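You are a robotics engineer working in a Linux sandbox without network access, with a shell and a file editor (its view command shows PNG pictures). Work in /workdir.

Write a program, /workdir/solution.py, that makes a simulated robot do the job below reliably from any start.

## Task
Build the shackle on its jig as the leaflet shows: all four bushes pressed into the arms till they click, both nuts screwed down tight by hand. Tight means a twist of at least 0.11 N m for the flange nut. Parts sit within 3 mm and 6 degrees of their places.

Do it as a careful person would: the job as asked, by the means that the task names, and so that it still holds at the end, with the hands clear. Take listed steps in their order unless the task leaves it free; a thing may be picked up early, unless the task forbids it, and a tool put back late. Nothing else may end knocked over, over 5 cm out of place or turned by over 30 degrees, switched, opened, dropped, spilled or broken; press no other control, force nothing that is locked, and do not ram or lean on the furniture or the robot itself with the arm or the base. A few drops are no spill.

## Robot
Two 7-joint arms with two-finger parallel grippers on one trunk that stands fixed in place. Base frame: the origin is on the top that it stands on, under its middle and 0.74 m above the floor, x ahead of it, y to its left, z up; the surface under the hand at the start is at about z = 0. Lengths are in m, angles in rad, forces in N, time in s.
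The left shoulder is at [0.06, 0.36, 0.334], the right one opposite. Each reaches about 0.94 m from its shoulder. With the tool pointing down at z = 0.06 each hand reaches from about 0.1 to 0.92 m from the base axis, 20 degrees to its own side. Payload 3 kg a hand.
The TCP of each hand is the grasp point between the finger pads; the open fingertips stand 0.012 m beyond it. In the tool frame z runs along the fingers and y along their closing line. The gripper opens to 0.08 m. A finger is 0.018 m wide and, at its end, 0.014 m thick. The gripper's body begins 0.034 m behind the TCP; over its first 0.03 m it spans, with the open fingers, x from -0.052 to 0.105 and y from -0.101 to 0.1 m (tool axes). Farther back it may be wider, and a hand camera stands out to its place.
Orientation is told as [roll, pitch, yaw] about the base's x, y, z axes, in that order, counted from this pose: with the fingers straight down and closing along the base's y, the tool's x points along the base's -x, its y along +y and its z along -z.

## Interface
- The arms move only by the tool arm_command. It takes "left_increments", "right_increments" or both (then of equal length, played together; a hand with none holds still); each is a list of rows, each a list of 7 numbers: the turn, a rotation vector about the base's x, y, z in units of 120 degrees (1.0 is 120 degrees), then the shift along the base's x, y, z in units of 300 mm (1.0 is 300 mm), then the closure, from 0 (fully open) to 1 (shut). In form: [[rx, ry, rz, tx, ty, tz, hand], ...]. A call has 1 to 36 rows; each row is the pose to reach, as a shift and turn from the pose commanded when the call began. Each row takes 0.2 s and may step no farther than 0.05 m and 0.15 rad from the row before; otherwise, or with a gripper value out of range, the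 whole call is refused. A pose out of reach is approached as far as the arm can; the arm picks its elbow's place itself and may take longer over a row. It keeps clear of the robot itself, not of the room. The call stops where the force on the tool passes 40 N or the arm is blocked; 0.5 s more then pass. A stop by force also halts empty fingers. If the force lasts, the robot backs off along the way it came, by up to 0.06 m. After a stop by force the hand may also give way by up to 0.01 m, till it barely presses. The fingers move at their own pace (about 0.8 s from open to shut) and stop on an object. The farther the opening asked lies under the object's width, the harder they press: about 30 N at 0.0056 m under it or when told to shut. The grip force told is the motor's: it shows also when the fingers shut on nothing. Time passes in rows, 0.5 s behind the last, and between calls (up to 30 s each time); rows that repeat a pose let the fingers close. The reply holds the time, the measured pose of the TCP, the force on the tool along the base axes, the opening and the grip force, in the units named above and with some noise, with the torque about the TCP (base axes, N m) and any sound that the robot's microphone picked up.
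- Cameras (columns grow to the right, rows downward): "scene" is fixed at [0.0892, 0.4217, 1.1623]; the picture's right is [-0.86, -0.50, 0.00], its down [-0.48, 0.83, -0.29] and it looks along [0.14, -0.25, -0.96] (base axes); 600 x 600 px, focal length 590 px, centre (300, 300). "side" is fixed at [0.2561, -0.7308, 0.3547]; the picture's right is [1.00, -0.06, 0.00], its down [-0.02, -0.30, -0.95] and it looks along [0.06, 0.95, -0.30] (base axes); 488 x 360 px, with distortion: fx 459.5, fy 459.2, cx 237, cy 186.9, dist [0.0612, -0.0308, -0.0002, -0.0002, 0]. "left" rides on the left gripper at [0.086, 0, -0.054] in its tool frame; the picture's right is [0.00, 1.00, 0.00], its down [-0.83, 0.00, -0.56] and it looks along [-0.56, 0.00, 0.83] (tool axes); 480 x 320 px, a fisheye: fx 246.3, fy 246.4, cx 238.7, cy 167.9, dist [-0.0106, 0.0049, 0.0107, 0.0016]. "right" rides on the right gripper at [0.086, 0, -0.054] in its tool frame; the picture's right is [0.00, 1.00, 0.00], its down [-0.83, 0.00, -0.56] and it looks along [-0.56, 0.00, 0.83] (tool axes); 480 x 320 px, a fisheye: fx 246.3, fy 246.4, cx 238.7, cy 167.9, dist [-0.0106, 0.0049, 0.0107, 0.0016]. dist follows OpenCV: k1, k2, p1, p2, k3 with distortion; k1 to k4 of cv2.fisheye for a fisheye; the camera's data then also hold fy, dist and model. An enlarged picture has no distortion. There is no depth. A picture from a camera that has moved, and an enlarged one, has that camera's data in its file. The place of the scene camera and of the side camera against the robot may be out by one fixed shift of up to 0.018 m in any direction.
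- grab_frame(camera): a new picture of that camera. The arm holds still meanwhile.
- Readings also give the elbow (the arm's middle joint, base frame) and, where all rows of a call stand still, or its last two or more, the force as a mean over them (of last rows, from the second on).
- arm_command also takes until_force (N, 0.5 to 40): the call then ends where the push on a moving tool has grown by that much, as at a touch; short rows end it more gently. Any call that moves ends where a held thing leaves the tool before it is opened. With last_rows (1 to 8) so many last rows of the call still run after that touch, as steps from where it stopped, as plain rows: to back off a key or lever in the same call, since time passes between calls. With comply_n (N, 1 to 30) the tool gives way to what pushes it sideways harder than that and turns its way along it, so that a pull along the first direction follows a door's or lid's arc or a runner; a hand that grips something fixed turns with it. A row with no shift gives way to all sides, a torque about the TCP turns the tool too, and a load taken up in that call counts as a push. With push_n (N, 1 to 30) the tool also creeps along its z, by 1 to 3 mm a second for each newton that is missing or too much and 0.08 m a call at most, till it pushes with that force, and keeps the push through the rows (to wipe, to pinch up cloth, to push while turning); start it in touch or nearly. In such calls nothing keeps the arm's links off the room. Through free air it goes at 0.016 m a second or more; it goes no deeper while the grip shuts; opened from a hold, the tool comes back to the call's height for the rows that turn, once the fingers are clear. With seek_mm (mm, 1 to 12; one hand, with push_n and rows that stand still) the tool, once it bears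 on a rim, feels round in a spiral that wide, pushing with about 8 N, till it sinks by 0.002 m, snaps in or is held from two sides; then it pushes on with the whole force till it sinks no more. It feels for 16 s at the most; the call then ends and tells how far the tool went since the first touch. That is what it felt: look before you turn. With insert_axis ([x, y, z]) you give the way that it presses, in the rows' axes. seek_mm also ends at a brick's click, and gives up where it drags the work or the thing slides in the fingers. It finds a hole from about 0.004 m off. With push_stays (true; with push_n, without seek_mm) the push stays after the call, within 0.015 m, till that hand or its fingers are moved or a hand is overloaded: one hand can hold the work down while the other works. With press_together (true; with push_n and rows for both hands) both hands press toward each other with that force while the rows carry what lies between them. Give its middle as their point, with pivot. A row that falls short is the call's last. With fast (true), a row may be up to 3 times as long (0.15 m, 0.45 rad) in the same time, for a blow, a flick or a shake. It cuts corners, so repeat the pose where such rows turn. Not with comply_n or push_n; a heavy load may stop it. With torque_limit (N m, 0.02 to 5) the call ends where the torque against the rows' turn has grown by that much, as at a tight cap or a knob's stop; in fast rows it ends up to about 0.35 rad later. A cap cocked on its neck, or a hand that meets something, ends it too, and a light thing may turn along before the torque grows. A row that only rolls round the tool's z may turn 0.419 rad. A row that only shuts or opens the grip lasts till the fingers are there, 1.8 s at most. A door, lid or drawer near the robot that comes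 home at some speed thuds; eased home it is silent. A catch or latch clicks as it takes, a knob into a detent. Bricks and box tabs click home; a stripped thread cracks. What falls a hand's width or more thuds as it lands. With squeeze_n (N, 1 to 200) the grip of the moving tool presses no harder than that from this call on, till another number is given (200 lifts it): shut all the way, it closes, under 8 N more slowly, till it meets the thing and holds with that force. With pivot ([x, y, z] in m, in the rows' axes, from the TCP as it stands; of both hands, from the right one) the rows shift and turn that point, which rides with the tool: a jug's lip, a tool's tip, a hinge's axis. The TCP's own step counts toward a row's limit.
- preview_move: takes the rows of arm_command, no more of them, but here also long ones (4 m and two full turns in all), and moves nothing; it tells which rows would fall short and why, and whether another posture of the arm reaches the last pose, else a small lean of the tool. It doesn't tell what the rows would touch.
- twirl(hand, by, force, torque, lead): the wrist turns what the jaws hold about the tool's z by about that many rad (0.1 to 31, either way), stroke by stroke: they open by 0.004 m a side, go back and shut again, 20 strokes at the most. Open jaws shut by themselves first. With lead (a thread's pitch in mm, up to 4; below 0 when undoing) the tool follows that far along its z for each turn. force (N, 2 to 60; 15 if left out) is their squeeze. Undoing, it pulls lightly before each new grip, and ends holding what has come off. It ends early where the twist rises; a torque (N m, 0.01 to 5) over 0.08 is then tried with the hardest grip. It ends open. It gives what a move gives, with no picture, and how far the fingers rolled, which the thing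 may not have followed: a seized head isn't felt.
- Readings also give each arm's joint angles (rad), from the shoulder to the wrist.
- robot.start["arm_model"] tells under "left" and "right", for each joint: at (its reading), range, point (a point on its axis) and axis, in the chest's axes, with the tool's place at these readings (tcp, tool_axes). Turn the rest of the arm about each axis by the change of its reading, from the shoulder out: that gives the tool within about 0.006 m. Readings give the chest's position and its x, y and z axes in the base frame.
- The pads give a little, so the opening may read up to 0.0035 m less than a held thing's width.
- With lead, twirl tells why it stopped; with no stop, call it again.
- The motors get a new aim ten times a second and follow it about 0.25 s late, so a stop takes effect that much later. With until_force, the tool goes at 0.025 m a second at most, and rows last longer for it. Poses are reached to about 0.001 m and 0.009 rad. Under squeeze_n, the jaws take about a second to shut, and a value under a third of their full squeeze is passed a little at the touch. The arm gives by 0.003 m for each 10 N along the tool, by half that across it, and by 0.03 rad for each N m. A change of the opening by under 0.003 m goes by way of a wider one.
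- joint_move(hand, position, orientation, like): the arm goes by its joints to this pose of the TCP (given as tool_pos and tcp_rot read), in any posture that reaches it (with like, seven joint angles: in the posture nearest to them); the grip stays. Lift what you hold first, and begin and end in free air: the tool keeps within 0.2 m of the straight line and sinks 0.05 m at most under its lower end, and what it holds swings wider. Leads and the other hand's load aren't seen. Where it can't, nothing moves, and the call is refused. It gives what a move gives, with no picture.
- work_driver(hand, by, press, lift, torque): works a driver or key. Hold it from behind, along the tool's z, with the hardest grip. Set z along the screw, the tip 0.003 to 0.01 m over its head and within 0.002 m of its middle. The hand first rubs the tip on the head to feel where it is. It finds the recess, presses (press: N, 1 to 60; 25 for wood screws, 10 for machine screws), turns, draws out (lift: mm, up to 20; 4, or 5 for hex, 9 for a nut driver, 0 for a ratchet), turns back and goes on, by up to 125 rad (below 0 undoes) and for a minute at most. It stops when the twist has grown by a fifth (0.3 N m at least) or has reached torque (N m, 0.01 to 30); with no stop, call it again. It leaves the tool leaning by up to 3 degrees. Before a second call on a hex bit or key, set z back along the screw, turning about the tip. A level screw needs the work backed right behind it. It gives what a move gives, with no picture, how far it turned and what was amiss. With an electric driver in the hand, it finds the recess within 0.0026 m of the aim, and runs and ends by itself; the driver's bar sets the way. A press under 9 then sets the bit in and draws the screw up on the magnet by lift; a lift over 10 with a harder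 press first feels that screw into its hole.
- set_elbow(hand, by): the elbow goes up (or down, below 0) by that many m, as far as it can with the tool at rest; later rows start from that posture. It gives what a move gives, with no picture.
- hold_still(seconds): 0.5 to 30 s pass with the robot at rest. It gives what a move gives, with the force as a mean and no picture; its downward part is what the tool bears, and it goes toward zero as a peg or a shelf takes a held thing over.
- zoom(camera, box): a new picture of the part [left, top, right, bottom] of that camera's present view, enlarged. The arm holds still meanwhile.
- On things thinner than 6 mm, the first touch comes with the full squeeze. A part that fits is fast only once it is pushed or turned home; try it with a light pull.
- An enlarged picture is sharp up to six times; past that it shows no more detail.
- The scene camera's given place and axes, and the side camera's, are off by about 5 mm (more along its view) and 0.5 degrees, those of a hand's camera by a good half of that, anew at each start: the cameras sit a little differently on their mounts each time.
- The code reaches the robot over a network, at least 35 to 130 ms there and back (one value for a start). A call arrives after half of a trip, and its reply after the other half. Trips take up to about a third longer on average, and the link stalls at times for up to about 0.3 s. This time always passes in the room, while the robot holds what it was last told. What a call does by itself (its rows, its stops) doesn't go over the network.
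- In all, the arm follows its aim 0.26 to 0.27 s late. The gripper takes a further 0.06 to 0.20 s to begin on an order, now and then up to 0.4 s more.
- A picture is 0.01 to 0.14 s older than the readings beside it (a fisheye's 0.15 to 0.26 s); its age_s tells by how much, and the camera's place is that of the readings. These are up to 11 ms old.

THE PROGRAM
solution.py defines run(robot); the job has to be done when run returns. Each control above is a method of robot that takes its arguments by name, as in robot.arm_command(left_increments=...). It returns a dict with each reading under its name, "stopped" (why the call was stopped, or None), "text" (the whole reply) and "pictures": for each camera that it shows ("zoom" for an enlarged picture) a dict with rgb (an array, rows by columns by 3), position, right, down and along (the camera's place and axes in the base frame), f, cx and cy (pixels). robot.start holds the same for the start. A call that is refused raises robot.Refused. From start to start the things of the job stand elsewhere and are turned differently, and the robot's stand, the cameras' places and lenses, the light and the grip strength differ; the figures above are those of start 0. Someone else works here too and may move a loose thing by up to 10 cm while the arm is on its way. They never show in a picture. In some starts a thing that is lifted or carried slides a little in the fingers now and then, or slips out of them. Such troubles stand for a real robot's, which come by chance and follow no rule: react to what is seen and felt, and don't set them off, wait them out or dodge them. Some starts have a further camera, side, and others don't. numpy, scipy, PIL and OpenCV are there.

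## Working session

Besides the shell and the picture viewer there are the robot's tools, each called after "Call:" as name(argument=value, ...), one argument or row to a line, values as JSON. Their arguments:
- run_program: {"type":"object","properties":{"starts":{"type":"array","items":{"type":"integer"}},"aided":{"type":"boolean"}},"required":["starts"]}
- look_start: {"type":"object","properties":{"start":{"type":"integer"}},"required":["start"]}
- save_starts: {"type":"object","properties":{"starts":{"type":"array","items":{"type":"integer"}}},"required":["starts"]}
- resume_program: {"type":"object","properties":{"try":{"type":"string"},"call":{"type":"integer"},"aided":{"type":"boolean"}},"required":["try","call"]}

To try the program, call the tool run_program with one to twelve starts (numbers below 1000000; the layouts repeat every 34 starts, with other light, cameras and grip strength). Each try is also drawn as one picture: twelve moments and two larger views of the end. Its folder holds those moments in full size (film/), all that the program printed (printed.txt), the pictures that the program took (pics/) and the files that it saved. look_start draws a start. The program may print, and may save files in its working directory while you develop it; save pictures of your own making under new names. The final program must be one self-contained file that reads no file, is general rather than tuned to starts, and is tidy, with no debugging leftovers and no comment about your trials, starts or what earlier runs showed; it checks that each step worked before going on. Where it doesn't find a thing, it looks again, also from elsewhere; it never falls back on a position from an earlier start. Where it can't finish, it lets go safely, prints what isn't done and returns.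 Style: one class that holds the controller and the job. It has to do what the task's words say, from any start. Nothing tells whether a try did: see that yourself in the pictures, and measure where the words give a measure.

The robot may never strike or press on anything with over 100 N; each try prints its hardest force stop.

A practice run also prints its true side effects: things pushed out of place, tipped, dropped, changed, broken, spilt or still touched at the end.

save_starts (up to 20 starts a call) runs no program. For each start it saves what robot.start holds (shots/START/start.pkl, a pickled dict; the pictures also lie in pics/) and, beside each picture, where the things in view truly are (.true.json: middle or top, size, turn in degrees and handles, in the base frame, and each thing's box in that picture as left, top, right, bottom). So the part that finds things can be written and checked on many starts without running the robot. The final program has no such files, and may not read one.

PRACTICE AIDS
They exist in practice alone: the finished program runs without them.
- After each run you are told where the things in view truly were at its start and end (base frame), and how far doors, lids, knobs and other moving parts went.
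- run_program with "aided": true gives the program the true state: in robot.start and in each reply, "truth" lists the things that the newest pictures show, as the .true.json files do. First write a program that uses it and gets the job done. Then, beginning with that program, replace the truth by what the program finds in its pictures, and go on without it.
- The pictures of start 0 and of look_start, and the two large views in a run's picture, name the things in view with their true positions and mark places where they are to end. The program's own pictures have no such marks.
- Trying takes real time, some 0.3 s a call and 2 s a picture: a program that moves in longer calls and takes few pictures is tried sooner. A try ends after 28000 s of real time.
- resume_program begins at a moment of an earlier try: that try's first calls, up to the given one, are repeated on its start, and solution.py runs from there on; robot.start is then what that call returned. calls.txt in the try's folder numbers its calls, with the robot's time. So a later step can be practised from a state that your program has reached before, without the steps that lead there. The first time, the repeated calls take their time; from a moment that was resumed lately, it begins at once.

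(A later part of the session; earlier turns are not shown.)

Call:
run_program(
  starts=[224,225,226,227,228,229,230,231,232,233],
)

```text
start 224: the program ran to its end; ended at 1326 s after 621 calls; force stops 0; side effects: none; picture: runs/044_start224/film.png
truly, at the start (base frame, m): shackle arm middle [0.417, 0.185, 0.027], turned -92.0 degrees; shackle arm middle [0.403, -0.357, 0.027], turned -91.0 degrees; shackle bolt middle [0.393, 0.357, 0.01], turned -10.0 degrees; shackle bolt middle [0.167, 0.107, 0.046], turned 164.0 degrees; twin spacer middle [0.344, -0.068, 0.021], turned -138.0 degrees; flanged bush middle [0.237, 0.237, 0.022], turned 49.0 degrees; flanged bush middle [0.252, 0.169, 0.022], turned 98.0 degrees; flanged bush middle [0.186, -0.39, 0.01], turned 165.0 degrees; flanged bush middle [0.273, -0.461, 0.022], turned -41.0 degrees; flange nut middle [0.151, 0.044, 0.007], turned -116.0 degrees; flange nut middle [0.051, -0.217, 0.007], turned 55.0 degrees; spacer kit board middle [0.331, -0.356, 0.01], turned -91.0 degrees; leaflet middle [0.595, -0.056, 0.133], turned -95.0 degrees; bolt kit board middle [0.345, 0.188, 0.01], turned -92.0 degrees
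truly, at the end (base frame, m): shackle arm middle [0.3, -0.1, 0.075], turned -90.0 degrees; shackle arm middle [0.3, -0.1, 0.031], turned 90.0 degrees; shackle bolt middle [0.3, -0.045, 0.058], turned -156.0 degrees; shackle bolt middle [0.3, -0.155, 0.058], turned -95.0 degrees; twin spacer middle [0.299, -0.1, 0.057], turned -90.0 degrees; flanged bush middle [0.3, -0.045, 0.08], turned -102.0 degrees; flanged bush middle [0.3, -0.155, 0.08], turned -113.0 degrees; flanged bush middle [0.3, -0.155, 0.036], turned 165.0 degrees; flanged bush middle [0.299, -0.045, 0.036], turned 61.0 degrees; flange nut middle [0.3, -0.155, 0.097], turned -35.0 degrees; flange nut middle [0.3, -0.045, 0.097], turned 83.0 degrees
Trying again: the spacer is not where it was.
The shackle is built.

start 225: the program ran to its end; ended at 983 s after 463 calls; force stops 0; side effects: none; picture: runs/044_start225/film.png
truly, at the start (base frame, m): shackle arm middle [0.438, 0.308, 0.027], turned -97.0 degrees; shackle arm middle [0.413, -0.112, 0.027], turned -84.0 degrees; shackle bolt middle [0.372, 0.122, 0.046], turned -108.0 degrees; shackle bolt middle [0.316, 0.34, 0.058], turned 95.0 degrees; twin spacer middle [0.349, -0.203, 0.022], turned 109.0 degrees; flanged bush middle [0.387, 0.408, 0.022], turned -149.0 degrees; flanged bush middle [0.26, 0.28, 0.022], turned -131.0 degrees; flanged bush middle [0.287, -0.028, 0.022], turned 44.0 degrees; flanged bush middle [0.25, -0.206, 0.022], turned 115.0 degrees; flange nut middle [0.16, 0.119, 0.007], turned -2.0 degrees; flange nut middle [0.105, 0.102, 0.007], turned -8.0 degrees; leaflet middle [0.655, 0.078, 0.133], turned -91.0 degrees; bolt kit board middle [0.366, 0.317, 0.01], turned -97.0 degrees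; spacer kit board middle [0.342, -0.12, 0.01], turned -84.0 degrees
truly, at the end (base frame, m): shackle arm middle [0.3, 0.1, 0.075], turned -90.0 degrees; shackle arm middle [0.3, 0.1, 0.031], turned -90.0 degrees; shackle bolt middle [0.3, 0.045, 0.058], turned 24.0 degrees; shackle bolt middle [0.3, 0.155, 0.058], turned 24.0 degrees; twin spacer middle [0.3, 0.1, 0.057], turned 90.0 degrees; flanged bush middle [0.3, 0.155, 0.036], turned 150.0 degrees; flanged bush middle [0.3, 0.045, 0.08], turned 47.0 degrees; flanged bush middle [0.3, 0.045, 0.036], turned -75.0 degrees; flanged bush middle [0.3, 0.155, 0.08], turned 145.0 degrees; flange nut middle [0.3, 0.045, 0.097], turned -156.0 degrees; flange nut middle [0.3, 0.155, 0.097], turned -35.0 degrees
The shackle is built.

start 226: the program ran to its end; ended at 1292 s after 597 calls; force stops 0; side effects: none; picture: runs/044_start226/film.png
truly, at the start (base frame, m): shackle arm middle [0.416, 0.09, 0.027], turned -84.0 degrees; shackle arm middle [0.418, -0.434, 0.027], turned -78.0 degrees; shackle bolt middle [0.48, -0.101, 0.046], turned 13.0 degrees; shackle bolt middle [0.402, -0.089, 0.046], turned -149.0 degrees; twin spacer middle [0.313, -0.514, 0.023], turned 23.0 degrees; flanged bush middle [0.164, 0.134, 0.01], turned -17.0 degrees; flanged bush middle [0.175, 0.073, 0.01], turned -93.0 degrees; flanged bush middle [0.171, -0.483, 0.01], turned -157.0 degrees; flanged bush middle [0.168, -0.584, 0.01], turned 110.0 degrees; flange nut middle [0.1, 0.001, 0.007], turned 15.0 degrees; flange nut middle [0.357, -0.382, 0.019], turned -172.0 degrees; spacer kit board middle [0.348, -0.449, 0.01], turned -78.0 degrees; leaflet middle [0.622, -0.332, 0.133], turned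 -87.0 degrees; bolt kit board middle [0.344, 0.083, 0.01], turned -84.0 degrees
truly, at the end (base frame, m): shackle arm middle [0.3, -0.199, 0.031], turned -90.0 degrees; shackle arm middle [0.3, -0.199, 0.075], turned 90.0 degrees; shackle bolt middle [0.3, -0.145, 0.058], turned -96.0 degrees; shackle bolt middle [0.3, -0.255, 0.058], turned -155.0 degrees; twin spacer middle [0.3, -0.2, 0.057], turned 90.0 degrees; flanged bush middle [0.3, -0.254, 0.036], turned -46.0 degrees; flanged bush middle [0.3, -0.144, 0.036], turned -157.0 degrees; flanged bush middle [0.3, -0.254, 0.08], turned -58.0 degrees; flanged bush middle [0.3, -0.144, 0.08], turned -160.0 degrees; flange nut middle [0.3, -0.145, 0.097], turned 144.0 degrees; flange nut middle [0.3, -0.255, 0.097], turned -32.0 degrees
Trying again: the bolt has slipped out of the fingers.
The shackle is built.

start 227: the program ran to its end; ended at 1163 s after 601 calls; force stops 0; side effects: none; picture: runs/044_start227/film.png
truly, at the start (base frame, m): shackle arm middle [0.444, 0.168, 0.027], turned -91.0 degrees; shackle arm middle [0.426, -0.38, 0.027], turned -97.0 degrees; shackle bolt middle [0.176, -0.107, 0.01], turned -53.0 degrees; shackle bolt middle [0.296, -0.114, 0.058], turned 59.0 degrees; twin spacer middle [0.227, -0.293, 0.018], turned 149.0 degrees; flanged bush middle [0.343, 0.204, 0.022], turned -92.0 degrees; flanged bush middle [0.154, 0.177, 0.01], turned -27.0 degrees; flanged bush middle [0.32, -0.348, 0.022], turned 63.0 degrees; flanged bush middle [0.351, -0.419, 0.022], turned -63.0 degrees; flange nut middle [0.275, 0.079, 0.019], turned 102.0 degrees; flange nut middle [0.17, -0.149, 0.007], turned 135.0 degrees; leaflet middle [0.626, -0.208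, 0.133], turned -98.0 degrees; spacer kit board middle [0.355, -0.371, 0.01], turned -97.0 degrees; bolt kit board middle [0.372, 0.17, 0.01], turned -91.0 degrees
truly, at the end (base frame, m): shackle arm middle [0.3, -0.1, 0.075], turned -90.0 degrees; shackle arm middle [0.3, -0.1, 0.031], turned -91.0 degrees; shackle bolt middle [0.3, -0.045, 0.058], turned 144.0 degrees; shackle bolt middle [0.3, -0.155, 0.058], turned -156.0 degrees; twin spacer middle [0.3, -0.1, 0.057], turned 90.0 degrees; flanged bush middle [0.3, -0.045, 0.036], turned -160.0 degrees; flanged bush middle [0.301, -0.045, 0.08], turned -26.0 degrees; flanged bush middle [0.299, -0.155, 0.036], turned 95.0 degrees; flanged bush middle [0.3, -0.155, 0.08], turned -35.0 degrees; flange nut middle [0.3, -0.045, 0.097], turned 144.0 degrees; flange nut middle [0.3, -0.155, 0.097], turned 25.0 degrees
The shackle is built.

start 228: the program ran to its end; ended at 1073 s after 512 calls; force stops 0; side effects: none; picture: runs/044_start228/film.png
truly, at the start (base frame, m): shackle arm middle [0.404, 0.412, 0.027], turned -77.0 degrees; shackle arm middle [0.428, -0.167, 0.027], turned -76.0 degrees; shackle bolt middle [0.377, 0.079, 0.046], turned 170.0 degrees; shackle bolt middle [0.439, 0.189, 0.046], turned 4.0 degrees; twin spacer middle [0.289, 0.013, 0.022], turned 137.0 degrees; flanged bush middle [0.328, 0.479, 0.022], turned -123.0 degrees; flanged bush middle [0.313, 0.407, 0.022], turned -55.0 degrees; flanged bush middle [0.264, -0.206, 0.022], turned -168.0 degrees; flanged bush middle [0.181, -0.273, 0.01], turned -44.0 degrees; flange nut middle [0.457, 0.139, 0.007], turned 168.0 degrees; flange nut middle [0.315, -0.148, 0.019], turned 176.0 degrees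; bolt kit board middle [0.334, 0.395, 0.01], turned -77.0 degrees; leaflet middle [0.631, 0.171, 0.133], turned -90.0 degrees; spacer kit board middle [0.358, -0.184, 0.01], turned -76.0 degrees
truly, at the end (base frame, m): shackle arm middle [0.3, 0.1, 0.031], turned -90.0 degrees; shackle arm middle [0.3, 0.1, 0.075], turned -90.0 degrees; shackle bolt middle [0.3, 0.045, 0.058], turned -35.0 degrees; shackle bolt middle [0.3, 0.155, 0.058], turned -36.0 degrees; twin spacer middle [0.3, 0.101, 0.057], turned -90.0 degrees; flanged bush middle [0.3, 0.045, 0.036], turned 126.0 degrees; flanged bush middle [0.299, 0.155, 0.036], turned -171.0 degrees; flanged bush middle [0.3, 0.045, 0.08], turned -18.0 degrees; flanged bush middle [0.3, 0.155, 0.08], turned -168.0 degrees; flange nut middle [0.3, 0.155, 0.097], turned 26.0 degrees; flange nut middle [0.3, 0.045, 0.097], turned -156.0 degrees
Trying again: the bush is not where it was.
The shackle is built.

start 229: the program ran to its end; ended at 1048 s after 490 calls; force stops 0; side effects: none; picture: runs/044_start229/film.png
truly, at the start (base frame, m): shackle arm middle [0.298, 0.148, 0.027], turned -86.0 degrees; shackle arm middle [0.395, -0.31, 0.027], turned -58.0 degrees; shackle bolt middle [0.393, -0.001, 0.046], turned 36.0 degrees; shackle bolt middle [0.465, 0.012, 0.046], turned -103.0 degrees; twin spacer middle [0.263, -0.105, 0.022], turned 23.0 degrees; flanged bush middle [0.209, 0.254, 0.022], turned 41.0 degrees; flanged bush middle [0.088, 0.16, 0.01], turned -150.0 degrees; flanged bush middle [0.332, -0.322, 0.022], turned 47.0 degrees; flanged bush middle [0.277, -0.457, 0.022], turned 37.0 degrees; flange nut middle [0.214, 0.033, 0.019], turned -17.0 degrees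; flange nut middle [0.187, -0.261, 0.007], turned -137.0 degrees; leaflet middle [0.647, -0.097, 0.133], turned -92.0 degrees; spacer kit board middle [0.334, -0.348, 0.01], turned -58.0 degrees
truly, at the end (base frame, m): shackle arm middle [0.3, -0.1, 0.075], turned -90.0 degrees; shackle arm middle [0.299, -0.1, 0.031], turned -90.0 degrees; shackle bolt middle [0.3, -0.155, 0.058], turned -35.0 degrees; shackle bolt middle [0.3, -0.045, 0.058], turned -36.0 degrees; twin spacer middle [0.3, -0.1, 0.057], turned -90.0 degrees; flanged bush middle [0.3, -0.045, 0.08], turned 13.0 degrees; flanged bush middle [0.3, -0.155, 0.036], turned 82.0 degrees; flanged bush middle [0.3, -0.155, 0.08], turned 51.0 degrees; flange nut middle [0.3, -0.155, 0.097], turned 23.0 degrees; flange nut middle [0.3, -0.045, 0.097], turned 84.0 degrees
The shackle is built.

start 230: the program ran to its end; ended at 1025 s after 529 calls; force stops 0; side effects: none; picture: runs/044_start230/film.png
truly, at the start (base frame, m): shackle arm middle [0.439, 0.282, 0.027], turned -87.0 degrees; shackle arm middle [0.401, -0.301, 0.027], turned -97.0 degrees; shackle bolt middle [0.41, 0.152, 0.046], turned 87.0 degrees; shackle bolt middle [0.329, -0.062, 0.058], turned -10.0 degrees; twin spacer middle [0.253, -0.002, 0.021], turned 165.0 degrees; flanged bush middle [0.169, 0.288, 0.01], turned 148.0 degrees; flanged bush middle [0.158, 0.225, 0.01], turned -114.0 degrees; flanged bush middle [0.166, -0.295, 0.01], turned 96.0 degrees; flanged bush middle [0.299, -0.35, 0.022], turned 22.0 degrees; flange nut middle [0.196, 0.142, 0.007], turned 165.0 degrees; flange nut middle [0.185, -0.093, 0.007], turned -158.0 degrees; leaflet middle [0.628, -0.108, 0.133],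 turned -89.0 degrees; bolt kit board middle [0.367, 0.279, 0.01], turned -87.0 degrees
truly, at the end (base frame, m): shackle arm middle [0.3, 0.0, 0.031], turned -90.0 degrees; shackle arm middle [0.3, 0.0, 0.075], turned -90.0 degrees; shackle bolt middle [0.3, -0.055, 0.058], turned 24.0 degrees; shackle bolt middle [0.3, 0.055, 0.058], turned 24.0 degrees; twin spacer middle [0.3, 0.0, 0.057], turned -90.0 degrees; flanged bush middle [0.299, -0.055, 0.036], turned 121.0 degrees; flanged bush middle [0.3, 0.055, 0.08], turned -144.0 degrees; flanged bush middle [0.3, -0.055, 0.08], turned 124.0 degrees; flanged bush middle [0.3, 0.055, 0.036], turned 90.0 degrees; flange nut middle [0.3, 0.055, 0.097], turned 84.0 degrees; flange nut middle [0.3, -0.055, 0.097], turned -156.0 degrees
The shackle is built.

start 231: the program ran to its end; ended at 1021 s after 454 calls; force stops 0; side effects: none; picture: runs/044_start231/film.png
truly, at the start (base frame, m): shackle arm middle [0.425, 0.135, 0.027], turned -88.0 degrees; shackle arm middle [0.404, -0.345, 0.027], turned -87.0 degrees; shackle bolt middle [0.228, 0.038, 0.046], turned 101.0 degrees; shackle bolt middle [0.174, -0.15, 0.046], turned 91.0 degrees; twin spacer middle [0.356, -0.499, 0.012], turned 170.0 degrees; flanged bush middle [0.266, 0.172, 0.022], turned -14.0 degrees; flanged bush middle [0.164, 0.125, 0.01], turned 81.0 degrees; flanged bush middle [0.174, -0.373, 0.01], turned -11.0 degrees; flanged bush middle [0.219, -0.526, 0.01], turned -20.0 degrees; flange nut middle [0.348, 0.035, 0.019], turned -137.0 degrees; flange nut middle [0.088, -0.166, 0.007], turned -118.0 degrees; leaflet middle [0.647, -0.189, 0.133], turned -92.0 degrees; spacer kit board middle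 [0.332, -0.348, 0.01], turned -87.0 degrees
truly, at the end (base frame, m): shackle arm middle [0.3, -0.1, 0.075], turned -90.0 degrees; shackle arm middle [0.3, -0.1, 0.031], turned -90.0 degrees; shackle bolt middle [0.3, -0.045, 0.058], turned 24.0 degrees; shackle bolt middle [0.3, -0.155, 0.058], turned -155.0 degrees; twin spacer middle [0.301, -0.1, 0.057], turned 90.0 degrees; flanged bush middle [0.3, -0.155, 0.036], turned -16.0 degrees; flanged bush middle [0.3, -0.045, 0.036], turned 52.0 degrees; flanged bush middle [0.3, -0.155, 0.08], turned -58.0 degrees; flanged bush middle [0.3, -0.045, 0.08], turned 90.0 degrees; flange nut middle [0.3, -0.155, 0.097], turned 86.0 degrees; flange nut middle [0.3, -0.045, 0.097], turned -35.0 degrees
The shackle is built.

start 232: the program ran to its end; ended at 1211 s after 576 calls; force stops 0; side effects: none; picture: runs/044_start232/film.png
truly, at the start (base frame, m): shackle arm middle [0.425, 0.301, 0.027], turned -90.0 degrees; shackle arm middle [0.435, -0.211, 0.027], turned -86.0 degrees; shackle bolt middle [0.161, 0.162, 0.046], turned 86.0 degrees; shackle bolt middle [0.363, 0.17, 0.046], turned -41.0 degrees; twin spacer middle [0.458, 0.022, 0.011], turned 80.0 degrees; flanged bush middle [0.269, 0.472, 0.01], turned 156.0 degrees; flanged bush middle [0.299, 0.281, 0.022], turned -40.0 degrees; flanged bush middle [0.264, -0.17, 0.022], turned -155.0 degrees; flanged bush middle [0.289, -0.321, 0.022], turned -176.0 degrees; flange nut middle [0.328, 0.232, 0.019], turned -102.0 degrees; flange nut middle [0.16, -0.114, 0.007], turned -85.0 degrees; leaflet middle [0.637, -0.018, 0.133], turned -89.0 degrees; bolt kit board middle [0.353, 0.301, 0.01], turned -90.0 degrees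; spacer kit board middle [0.363, -0.216, 0.01], turned -86.0 degrees
truly, at the end (base frame, m): shackle arm middle [0.3, 0.05, 0.031], turned -90.0 degrees; shackle arm middle [0.3, 0.05, 0.075], turned -90.0 degrees; shackle bolt middle [0.3, -0.005, 0.058], turned 84.0 degrees; shackle bolt middle [0.3, 0.105, 0.058], turned -96.0 degrees; twin spacer middle [0.3, 0.05, 0.057], turned 90.0 degrees; flanged bush middle [0.3, 0.105, 0.036], turned 58.0 degrees; flanged bush middle [0.3, -0.005, 0.036], turned 12.0 degrees; flanged bush middle [0.3, -0.005, 0.08], turned 84.0 degrees; flanged bush middle [0.3, 0.105, 0.08], turned -148.0 degrees; flange nut middle [0.3, -0.005, 0.097], turned -36.0 degrees; flange nut middle [0.3, 0.105, 0.097], turned -97.0 degrees
Trying again: the spacer is not where it was.
The shackle is built.

start 233: the program ran to its end; ended at 1093 s after 517 calls; force stops 0; side effects: none; picture: runs/044_start233/film.png
truly, at the start (base frame, m): shackle arm middle [0.377, 0.35, 0.027], turned -114.0 degrees; shackle arm middle [0.444, -0.146, 0.027], turned -87.0 degrees; shackle bolt middle [0.392, 0.226, 0.046], turned 97.0 degrees; shackle bolt middle [0.37, 0.466, 0.058], turned 132.0 degrees; twin spacer middle [0.204, 0.098, 0.011], turned 98.0 degrees; flanged bush middle [0.308, 0.498, 0.022], turned 15.0 degrees; flanged bush middle [0.307, 0.412, 0.022], turned -79.0 degrees; flanged bush middle [0.169, -0.211, 0.01], turned 148.0 degrees; flanged bush middle [0.28, -0.235, 0.022], turned -88.0 degrees; flange nut middle [0.248, 0.341, 0.019], turned 30.0 degrees; flange nut middle [0.247, -0.096, 0.014], turned 59.0 degrees; leaflet middle [0.633, 0.156, 0.133], turned -84.0 degrees; bolt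 kit board middle [0.311, 0.379, 0.01], turned -114.0 degrees; spacer kit board middle [0.372, -0.15, 0.01], turned -87.0 degrees
truly, at the end (base frame, m): shackle arm middle [0.3, 0.1, 0.075], turned -90.0 degrees; shackle arm middle [0.3, 0.1, 0.031], turned -90.0 degrees; shackle bolt middle [0.3, 0.045, 0.058], turned 84.0 degrees; shackle bolt middle [0.3, 0.155, 0.058], turned 84.0 degrees; twin spacer middle [0.3, 0.1, 0.057], turned 90.0 degrees; flanged bush middle [0.3, 0.045, 0.036], turned -76.0 degrees; flanged bush middle [0.3, 0.155, 0.08], turned -110.0 degrees; flanged bush middle [0.3, 0.155, 0.036], turned 29.0 degrees; flanged bush middle [0.3, 0.045, 0.08], turned -117.0 degrees; flange nut middle [0.3, 0.045, 0.097], turned -37.0 degrees; flange nut middle [0.3, 0.155, 0.097], turned -155.0 degrees
Trying again: the spacer is not where it was.
The shackle is built.
```

```bash
cd /workdir; ls runs/044_start229/pics/*.png | tail -22 | xargs -n1 basename | tr '\n' ' '; python - <<'EOF'
import glob,cv2,numpy as np
fs=sorted(glob.glob('/workdir/runs/044_start229/pics/*.png'))[-22:]
ims=[]
for f in fs:
    im=cv2.resize(cv2.imread(f),(260,260),interpolation=cv2.INTER_AREA); cv2.putText(im,f.split('/')[-1][:3],(5,20),0,0.7,(0,255,255),2); ims.append(im)
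while len(ims)%6: ims.append(0*ims[0])
cv2.imwrite('/workdir/v/a.png',np.vstack([np.hstack(ims[i:i+6]) for i in range(0,len(ims),6)]))
EOF
```

```text
286_zoom.png 291_zoom.png 303_zoom.png 322_zoom.png 327_zoom.png 336_zoom.png 351_zoom.png 355_zoom.png 365_zoom.png 378_zoom.png 382_zoom.png 391_zoom.png 414_zoom.png 418_zoom.png 428_zoom.png 445_zoom.png 450_zoom.png 463_zoom.png 488_zoom.png 492_zoom.png 508_zoom.png 521_zoom.png 
```

View /workdir/v/a.png

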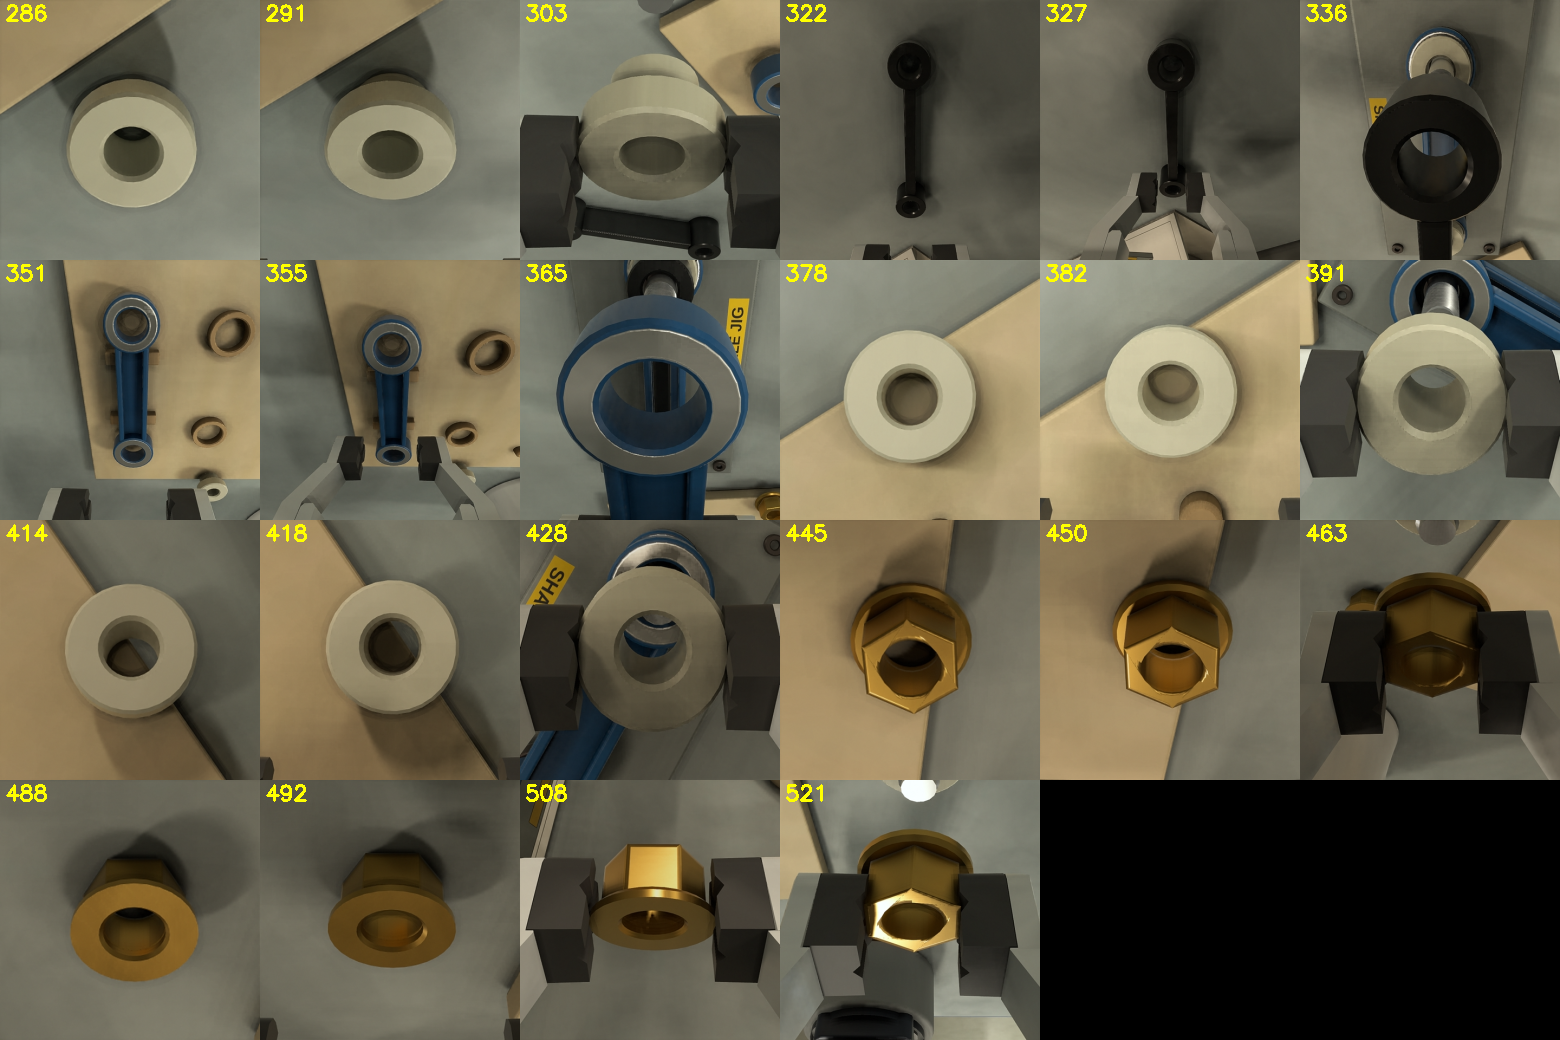

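View /workdir/runs/044_start229/film.png

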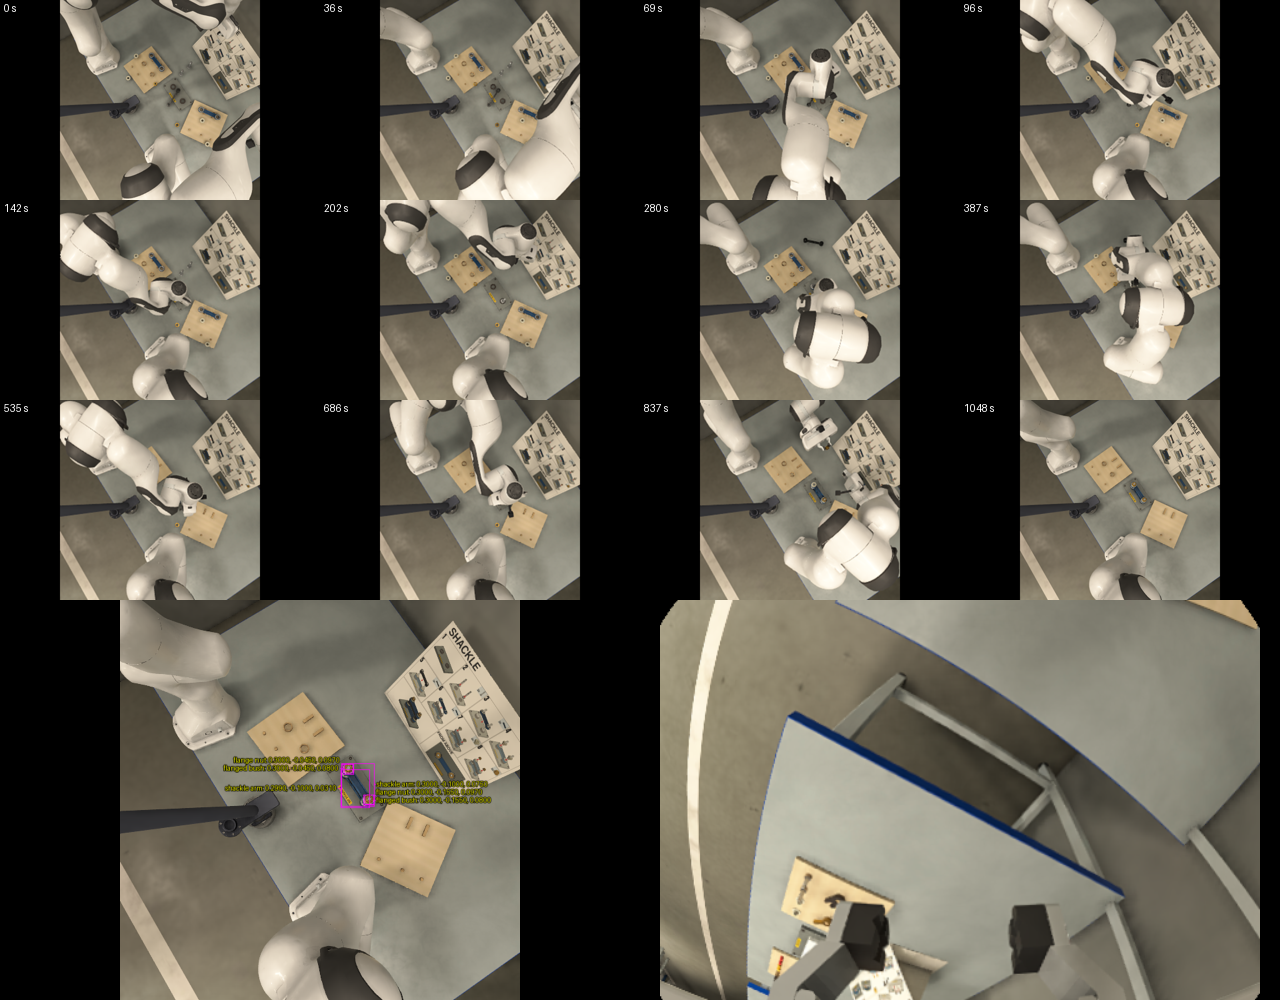

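Call:
run_program(
  starts=[234,235,236,237,1000,2000,3000,4000,5000,6000],
)

```text
start 234: the program ran to its end; ended at 1412 s after 625 calls; force stops 0; side effects: none; picture: runs/045_start234/film.png
truly, at the start (base frame, m): shackle arm middle [0.419, 0.258, 0.027], turned -83.0 degrees; shackle arm middle [0.43, -0.272, 0.027], turned -100.0 degrees; shackle bolt middle [0.237, 0.421, 0.01], turned 50.0 degrees; shackle bolt middle [0.186, 0.191, 0.046], turned 134.0 degrees; twin spacer middle [0.162, -0.027, 0.011], turned -84.0 degrees; flanged bush middle [0.245, 0.309, 0.022], turned 46.0 degrees; flanged bush middle [0.219, 0.254, 0.01], turned -64.0 degrees; flanged bush middle [0.342, -0.277, 0.022], turned -112.0 degrees; flanged bush middle [0.18, -0.297, 0.01], turned 174.0 degrees; flange nut middle [0.096, 0.021, 0.007], turned 78.0 degrees; flange nut middle [0.39, -0.226, 0.019], turned 112.0 degrees; leaflet middle [0.628, -0.053, 0.133], turned -93.0 degrees; bolt kit board middle [0.348, 0.249, 0.01], turned -83.0 degrees; spacer kit board middle [0.359, -0.259, 0.01], turned -100.0 degrees
truly, at the end (base frame, m): shackle arm middle [0.3, 0.0, 0.031], turned -90.0 degrees; shackle arm middle [0.3, 0.0, 0.075], turned -90.0 degrees; shackle bolt middle [0.3, 0.055, 0.058], turned 144.0 degrees; shackle bolt middle [0.3, -0.055, 0.058], turned -96.0 degrees; twin spacer middle [0.3, 0.0, 0.057], turned -90.0 degrees; flanged bush middle [0.3, -0.055, 0.08], turned 21.0 degrees; flanged bush middle [0.3, 0.055, 0.036], turned -12.0 degrees; flanged bush middle [0.3, -0.055, 0.036], turned -95.0 degrees; flanged bush middle [0.3, 0.055, 0.08], turned -83.0 degrees; flange nut middle [0.3, 0.055, 0.097],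 turned 24.0 degrees; flange nut middle [0.3, -0.055, 0.097], turned 23.0 degrees
Trying again: the spacer has slipped out of the fingers.
The shackle is built.

start 235: the program ran to its end; ended at 1313 s after 678 calls; force stops 0; side effects: none; picture: runs/045_start235/film.png
truly, at the start (base frame, m): shackle arm middle [0.317, 0.058, 0.027], turned -79.0 degrees; shackle arm middle [0.361, -0.428, 0.027], turned -92.0 degrees; shackle bolt middle [0.471, -0.074, 0.046], turned 107.0 degrees; shackle bolt middle [0.239, 0.219, 0.046], turned -124.0 degrees; twin spacer middle [0.368, -0.177, 0.018], turned 121.0 degrees; flanged bush middle [0.122, 0.125, 0.022], turned -59.0 degrees; flanged bush middle [0.209, 0.087, 0.022], turned 26.0 degrees; flanged bush middle [0.236, -0.511, 0.022], turned -44.0 degrees; flanged bush middle [0.265, -0.609, 0.01], turned -77.0 degrees; flange nut middle [0.158, -0.025, 0.019], turned -110.0 degrees; flange nut middle [0.285, -0.408, 0.019], turned -51.0 degrees; leaflet middle [0.624, -0.062, 0.133], turned -89.0 degrees; spacer kit board middle [0.289, -0.426, 0.01], turned -92.0 degrees; bolt kit board middle [0.246, 0.044, 0.01], turned -79.0 degrees
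truly, at the end (base frame, m): shackle arm middle [0.3, -0.2, 0.031], turned -90.0 degrees; shackle arm middle [0.3, -0.2, 0.075], turned 90.0 degrees; shackle bolt middle [0.3, -0.145, 0.058], turned 24.0 degrees; shackle bolt middle [0.3, -0.255, 0.058], turned 24.0 degrees; twin spacer middle [0.3, -0.2, 0.057], turned 90.0 degrees; flanged bush middle [0.3, -0.145, 0.08], turned 55.0 degrees; flanged bush middle [0.3, -0.255, 0.036], turned 22.0 degrees; flanged bush middle [0.3, -0.255, 0.08], turned 26.0 degrees; flanged bush middle [0.3, -0.145, 0.036], turned 19.0 degrees; flange nut middle [0.3, -0.255, 0.097], turned -155.0 degrees; flange nut middle [0.3, -0.145, 0.097], turned 144.0 degrees
Trying again: the spacer has slipped out of the fingers.
Trying again: the bush has slipped out of the fingers.
Trying again: the fingers did not get the bush.
The shackle is built.

start 236: the program ran to its end; ended at 1784 s after 1341 calls; force stops 0; side effects: none; picture: runs/045_start236/film.png
truly, at the start (base frame, m): shackle arm middle [0.438, 0.206, 0.027], turned -90.0 degrees; shackle arm middle [0.397, -0.36, 0.027], turned -90.0 degrees; shackle bolt middle [0.455, -0.093, 0.046], turned -175.0 degrees; shackle bolt middle [0.188, 0.183, 0.01], turned 83.0 degrees; twin spacer middle [0.416, -0.186, 0.011], turned 143.0 degrees; flanged bush middle [0.201, 0.304, 0.01], turned -4.0 degrees; flanged bush middle [0.182, 0.218, 0.01], turned -30.0 degrees; flanged bush middle [0.184, -0.402, 0.01], turned 22.0 degrees; flanged bush middle [0.329, -0.495, 0.01], turned -153.0 degrees; flange nut middle [0.336, 0.103, 0.019], turned 5.0 degrees; flange nut middle [0.277, -0.253, 0.019], turned 67.0 degrees; leaflet middle [0.631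, -0.184, 0.133], turned -85.0 degrees; spacer kit board middle [0.325, -0.36, 0.01], turned -90.0 degrees; bolt kit board middle [0.366, 0.205, 0.01], turned -90.0 degrees
truly, at the end (base frame, m): shackle arm middle [0.3, -0.1, 0.075], turned -90.0 degrees; shackle arm middle [0.3, -0.1, 0.031], turned -90.0 degrees; shackle bolt middle [0.3, -0.155, 0.058], turned 90.0 degrees; shackle bolt middle [0.3, -0.045, 0.058], turned -90.0 degrees; twin spacer middle [0.3, -0.099, 0.057], turned 90.0 degrees; flanged bush middle [0.3, -0.045, 0.036], turned 60.0 degrees; flanged bush middle [0.301, -0.155, 0.08], turned 90.0 degrees; flanged bush middle [0.3, -0.045, 0.08], turned 88.0 degrees; flanged bush middle [0.3, -0.155, 0.036], turned -28.0 degrees; flange nut middle [0.409, 0.03, 0.007], turned -90.0 degrees; flange nut middle [0.277, -0.253, 0.019], turned 67.0 degrees
Trying again: the fingers did not get the bush.
Trying again: the nut is not where it was.
Trying again: the left hand finds no way.
Trying again: the left hand finds no way.
Trying again: the left hand finds no way.
Trying again: the left hand finds no way.
Trying again: the left hand finds no way.
Trying again: the left hand finds no way.
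Trying again: the nut cannot be brought to the jig.
Trying again: the nut cannot be brought to the jig.
Given up, as the nut cannot be brought to the jig. Not built in: nut, nut

start 237: the program ran to its end; ended at 1118 s after 562 calls; force stops 0; side effects: none; picture: runs/045_start237/film.png
truly, at the start (base frame, m): shackle arm middle [0.403, 0.141, 0.027], turned -93.0 degrees; shackle arm middle [0.389, -0.432, 0.027], turned -105.0 degrees; shackle bolt middle [0.346, 0.014, 0.046], turned 3.0 degrees; shackle bolt middle [0.466, -0.053, 0.046], turned 106.0 degrees; twin spacer middle [0.16, -0.16, 0.011], turned -103.0 degrees; flanged bush middle [0.161, 0.217, 0.01], turned 61.0 degrees; flanged bush middle [0.26, 0.157, 0.022], turned -93.0 degrees; flanged bush middle [0.206, -0.396, 0.022], turned -163.0 degrees; flanged bush middle [0.281, -0.542, 0.01], turned -32.0 degrees; flange nut middle [0.187, 0.044, 0.007], turned 111.0 degrees; flange nut middle [0.344, -0.317, 0.019], turned 132.0 degrees; leaflet middle [0.648, -0.026, 0.133], turned -92.0 degrees; spacer kit board middle [0.319, -0.413, 0.01], turned -105.0 degrees; bolt kit board middle [0.331, 0.144, 0.01], turned -93.0 degrees
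truly, at the end (base frame, m): shackle arm middle [0.3, -0.1, 0.031], turned -90.0 degrees; shackle arm middle [0.3, -0.1, 0.075], turned -90.0 degrees; shackle bolt middle [0.3, -0.155, 0.058], turned -155.0 degrees; shackle bolt middle [0.3, -0.045, 0.058], turned -156.0 degrees; twin spacer middle [0.3, -0.1, 0.057], turned -90.0 degrees; flanged bush middle [0.3, -0.155, 0.036], turned -176.0 degrees; flanged bush middle [0.3, -0.155, 0.08], turned -94.0 degrees; flanged bush middle [0.3, -0.045, 0.08], turned -124.0 degrees; flanged bush middle [0.299, -0.045, 0.036], turned 128.0 degrees; flange nut middle [0.3, -0.155, 0.097], turned -155.0 degrees; flange nut middle [0.3, -0.045, 0.097], turned -35.0 degrees
Trying again: the arm has slipped out of the fingers.
The shackle is built.

start 1000: the program ran to its end; ended at 1043 s after 474 calls; force stops 0; side effects: none; picture: runs/045_start1000/film.png
truly, at the start (base frame, m): shackle arm middle [0.387, 0.059, 0.027], turned -94.0 degrees; shackle arm middle [0.416, -0.453, 0.027], turned -87.0 degrees; shackle bolt middle [0.477, 0.068, 0.046], turned 159.0 degrees; shackle bolt middle [0.328, 0.049, 0.058], turned 179.0 degrees; twin spacer middle [0.259, -0.257, 0.022], turned 136.0 degrees; flanged bush middle [0.293, 0.125, 0.022], turned 125.0 degrees; flanged bush middle [0.158, 0.083, 0.01], turned -103.0 degrees; flanged bush middle [0.172, -0.435, 0.01], turned 119.0 degrees; flanged bush middle [0.302, -0.552, 0.022], turned -161.0 degrees; flange nut middle [0.197, -0.115, 0.007], turned 38.0 degrees; flange nut middle [0.334, -0.386, 0.019], turned -72.0 degrees; spacer kit board middle [0.344, -0.456, 0.01], turned -87.0 degrees; leaflet middle [0.607, -0.232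, 0.133], turned -94.0 degrees; bolt kit board middle [0.315, 0.064, 0.01], turned -94.0 degrees
truly, at the end (base frame, m): shackle arm middle [0.3, -0.2, 0.031], turned -90.0 degrees; shackle arm middle [0.3, -0.2, 0.075], turned 90.0 degrees; shackle bolt middle [0.3, -0.145, 0.058], turned 84.0 degrees; shackle bolt middle [0.3, -0.255, 0.058], turned 25.0 degrees; twin spacer middle [0.3, -0.2, 0.057], turned -90.0 degrees; flanged bush middle [0.3, -0.145, 0.08], turned -86.0 degrees; flanged bush middle [0.3, -0.145, 0.036], turned -162.0 degrees; flanged bush middle [0.3, -0.255, 0.036], turned -172.0 degrees; flanged bush middle [0.3, -0.255, 0.08], turned -101.0 degrees; flange nut middle [0.3, -0.145, 0.097], turned -34.0 degrees; flange nut middle [0.3, -0.255, 0.097], turned 143.0 degrees
The shackle is built.

start 2000: the program ran to its end; ended at 1155 s after 556 calls; force stops 0; side effects: none; picture: runs/045_start2000/film.png
truly, at the start (base frame, m): shackle arm middle [0.425, 0.301, 0.027], turned -90.0 degrees; shackle arm middle [0.435, -0.211, 0.027], turned -86.0 degrees; shackle bolt middle [0.161, 0.162, 0.046], turned 86.0 degrees; shackle bolt middle [0.363, 0.17, 0.046], turned -41.0 degrees; twin spacer middle [0.458, 0.022, 0.011], turned 80.0 degrees; flanged bush middle [0.269, 0.472, 0.01], turned 156.0 degrees; flanged bush middle [0.299, 0.281, 0.022], turned -40.0 degrees; flanged bush middle [0.264, -0.17, 0.022], turned -155.0 degrees; flanged bush middle [0.289, -0.321, 0.022], turned -176.0 degrees; flange nut middle [0.328, 0.232, 0.019], turned -102.0 degrees; flange nut middle [0.16, -0.114, 0.007], turned -85.0 degrees; leaflet middle [0.637, -0.018, 0.133], turned -89.0 degrees; bolt kit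 board middle [0.353, 0.301, 0.01], turned -90.0 degrees; spacer kit board middle [0.363, -0.216, 0.01], turned -86.0 degrees
truly, at the end (base frame, m): shackle arm middle [0.3, 0.05, 0.075], turned -90.0 degrees; shackle arm middle [0.3, 0.05, 0.031], turned -90.0 degrees; shackle bolt middle [0.3, -0.005, 0.058], turned 145.0 degrees; shackle bolt middle [0.3, 0.105, 0.058], turned -36.0 degrees; twin spacer middle [0.3, 0.05, 0.057], turned 90.0 degrees; flanged bush middle [0.3, -0.005, 0.08], turned 95.0 degrees; flanged bush middle [0.3, -0.005, 0.036], turned -161.0 degrees; flanged bush middle [0.3, 0.105, 0.08], turned 146.0 degrees; flanged bush middle [0.3, 0.105, 0.036], turned -144.0 degrees; flange nut middle [0.3, -0.005, 0.097], turned -155.0 degrees; flange nut middle [0.3, 0.105, 0.097], turned -95.0 degrees
Trying again: the arm has slipped out of the fingers.
The shackle is built.

start 3000: the program ran to its end; ended at 1145 s after 569 calls; force stops 0; side effects: none; picture: runs/045_start3000/film.png
truly, at the start (base frame, m): shackle arm middle [0.352, 0.507, 0.027], turned -80.0 degrees; shackle arm middle [0.442, -0.03, 0.027], turned -87.0 degrees; shackle bolt middle [0.192, 0.238, 0.046], turned -108.0 degrees; shackle bolt middle [0.156, 0.123, 0.046], turned -14.0 degrees; twin spacer middle [0.397, 0.172, 0.011], turned 87.0 degrees; flanged bush middle [0.202, 0.582, 0.022], turned -59.0 degrees; flanged bush middle [0.187, 0.504, 0.022], turned -89.0 degrees; flanged bush middle [0.171, -0.057, 0.01], turned -107.0 degrees; flanged bush middle [0.308, -0.146, 0.022], turned 60.0 degrees; flange nut middle [0.38, 0.317, 0.007], turned 49.0 degrees; flange nut middle [0.221, 0.036, 0.007], turned -19.0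 degrees; bolt kit board middle [0.281, 0.494, 0.01], turned -80.0 degrees; leaflet middle [0.625, 0.235, 0.133], turned -87.0 degrees; spacer kit board middle [0.37, -0.033, 0.01], turned -87.0 degrees
truly, at the end (base frame, m): shackle arm middle [0.3, 0.2, 0.031], turned 90.0 degrees; shackle arm middle [0.3, 0.2, 0.075], turned -90.0 degrees; shackle bolt middle [0.3, 0.255, 0.058], turned 24.0 degrees; shackle bolt middle [0.3, 0.145, 0.058], turned 144.0 degrees; twin spacer middle [0.3, 0.2, 0.057], turned 90.0 degrees; flanged bush middle [0.301, 0.255, 0.08], turned -156.0 degrees; flanged bush middle [0.3, 0.145, 0.08], turned -110.0 degrees; flanged bush middle [0.3, 0.255, 0.036], turned -50.0 degrees; flanged bush middle [0.3, 0.145, 0.036], turned 55.0 degrees; flange nut middle [0.3, 0.145, 0.097], turned -155.0 degrees; flange nut middle [0.3, 0.255, 0.097], turned -157.0 degrees
Trying again: the bush has slipped out of the fingers.
The shackle is built.

start 4000: the program ran to its end; ended at 1336 s after 621 calls; force stops 0; side effects: none; picture: runs/045_start4000/film.png
truly, at the start (base frame, m): shackle arm middle [0.416, 0.09, 0.027], turned -84.0 degrees; shackle arm middle [0.418, -0.434, 0.027], turned -78.0 degrees; shackle bolt middle [0.48, -0.101, 0.046], turned 13.0 degrees; shackle bolt middle [0.402, -0.089, 0.046], turned -149.0 degrees; twin spacer middle [0.313, -0.514, 0.023], turned 23.0 degrees; flanged bush middle [0.164, 0.134, 0.01], turned -17.0 degrees; flanged bush middle [0.175, 0.073, 0.01], turned -93.0 degrees; flanged bush middle [0.171, -0.483, 0.01], turned -157.0 degrees; flanged bush middle [0.168, -0.584, 0.01], turned 110.0 degrees; flange nut middle [0.1, 0.001, 0.007], turned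 15.0 degrees; flange nut middle [0.357, -0.382, 0.019], turned -172.0 degrees; leaflet middle [0.622, -0.332, 0.133], turned -87.0 degrees; spacer kit board middle [0.348, -0.449, 0.01], turned -78.0 degrees; bolt kit board middle [0.344, 0.083, 0.01], turned -84.0 degrees
truly, at the end (base frame, m): shackle arm middle [0.3, -0.199, 0.031], turned -90.0 degrees; shackle arm middle [0.3, -0.2, 0.075], turned 90.0 degrees; shackle bolt middle [0.3, -0.145, 0.058], turned 144.0 degrees; shackle bolt middle [0.3, -0.255, 0.058], turned -36.0 degrees; twin spacer middle [0.299, -0.2, 0.057], turned -90.0 degrees; flanged bush middle [0.3, -0.144, 0.036], turned 102.0 degrees; flanged bush middle [0.3, -0.254, 0.036], turned -92.0 degrees; flanged bush middle [0.3, -0.255, 0.08], turned -66.0 degrees; flanged bush middle [0.3, -0.145, 0.08], turned -163.0 degrees; flange nut middle [0.3, -0.255, 0.097], turned 144.0 degrees; flange nut middle [0.3, -0.145, 0.097], turned -156.0 degrees
Trying again: the nut has slipped out of the fingers.
The shackle is built.

start 5000: the program ran to its end; ended at 1098 s after 569 calls; force stops 0; side effects: none; picture: runs/045_start5000/film.png
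truly, at the start (base frame, m): shackle arm middle [0.426, 0.085, 0.027], turned -88.0 degrees; shackle arm middle [0.394, -0.477, 0.027], turned -87.0 degrees; shackle bolt middle [0.294, -0.055, 0.046], turned -87.0 degrees; shackle bolt middle [0.441, -0.105, 0.046], turned -162.0 degrees; twin spacer middle [0.183, -0.231, 0.011], turned 56.0 degrees; flanged bush middle [0.356, 0.243, 0.01], turned 3.0 degrees; flanged bush middle [0.169, 0.114, 0.01], turned -140.0 degrees; flanged bush middle [0.328, -0.45, 0.022], turned -113.0 degrees; flanged bush middle [0.25, -0.526, 0.022], turned -110.0 degrees; flange nut middle [0.132, -0.023, 0.007], turned 137.0 degrees; flange nut middle [0.307, -0.375, 0.019], turned 98.0 degrees; leaflet middle [0.596, -0.276, 0.133], turned -89.0 degrees; bolt kit board middle [0.354, 0.083, 0.01], turned -88.0 degrees; spacer kit board middle [0.322, -0.481, 0.01], turned -87.0 degrees
truly, at the end (base frame, m): shackle arm middle [0.3, -0.199, 0.075], turned -90.0 degrees; shackle arm middle [0.3, -0.2, 0.031], turned 90.0 degrees; shackle bolt middle [0.3, -0.255, 0.058], turned 25.0 degrees; shackle bolt middle [0.3, -0.145, 0.058], turned -36.0 degrees; twin spacer middle [0.299, -0.2, 0.057], turned 90.0 degrees; flanged bush middle [0.3, -0.144, 0.08], turned -23.0 degrees; flanged bush middle [0.3, -0.145, 0.036], turned -169.0 degrees; flanged bush middle [0.3, -0.255, 0.036], turned -144.0 degrees; flanged bush middle [0.3, -0.254, 0.08], turned -48.0 degrees; flange nut middle [0.3, -0.255, 0.097], turned -96.0 degrees; flange nut middle [0.3, -0.145, 0.097], turned 143.0 degrees
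Trying again: the bush is not where it was.
The shackle is built.

start 6000: the program ran to its end; ended at 1185 s after 585 calls; force stops 0; side effects: none; picture: runs/045_start6000/film.png
truly, at the start (base frame, m): shackle arm middle [0.441, 0.062, 0.027], turned -84.0 degrees; shackle arm middle [0.429, -0.488, 0.027], turned -82.0 degrees; shackle bolt middle [0.309, 0.094, 0.058], turned -178.0 degrees; shackle bolt middle [0.165, 0.175, 0.046], turned -35.0 degrees; twin spacer middle [0.306, -0.504, 0.023], turned 159.0 degrees; flanged bush middle [0.316, 0.179, 0.01], turned -25.0 degrees; flanged bush middle [0.156, 0.07, 0.01], turned 43.0 degrees; flanged bush middle [0.169, -0.43, 0.01], turned -84.0 degrees; flanged bush middle [0.269, -0.605, 0.022], turned 12.0 degrees; flange nut middle [0.342, 0.02, 0.019], turned -72.0 degrees; flange nut middle [0.256, -0.388, 0.014], turned 65.0 degrees; leaflet middle [0.65, -0.168, 0.133], turned -91.0 degrees; spacer kit board middle [0.358, -0.498, 0.01], turned -82.0 degrees; bolt kit board middle [0.37, 0.055, 0.01], turned -84.0 degrees
truly, at the end (base frame, m): shackle arm middle [0.3, -0.2, 0.031], turned -89.0 degrees; shackle arm middle [0.3, -0.2, 0.075], turned -90.0 degrees; shackle bolt middle [0.3, -0.255, 0.058], turned 144.0 degrees; shackle bolt middle [0.3, -0.145, 0.058], turned 84.0 degrees; twin spacer middle [0.3, -0.2, 0.057], turned -89.0 degrees; flanged bush middle [0.3, -0.255, 0.036], turned -113.0 degrees; flanged bush middle [0.299, -0.145, 0.036], turned -16.0 degrees; flanged bush middle [0.3, -0.255, 0.08], turned 7.0 degrees; flanged bush middle [0.299, -0.145, 0.08], turned 41.0 degrees; flange nut middle [0.3, -0.255, 0.097], turned 35.0 degrees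; flange nut middle [0.3, -0.145, 0.097], turned 23.0 degrees
Trying again: the spacer is not where it was.
Trying again: the nut has slipped out of the fingers.
The shackle is built.
```

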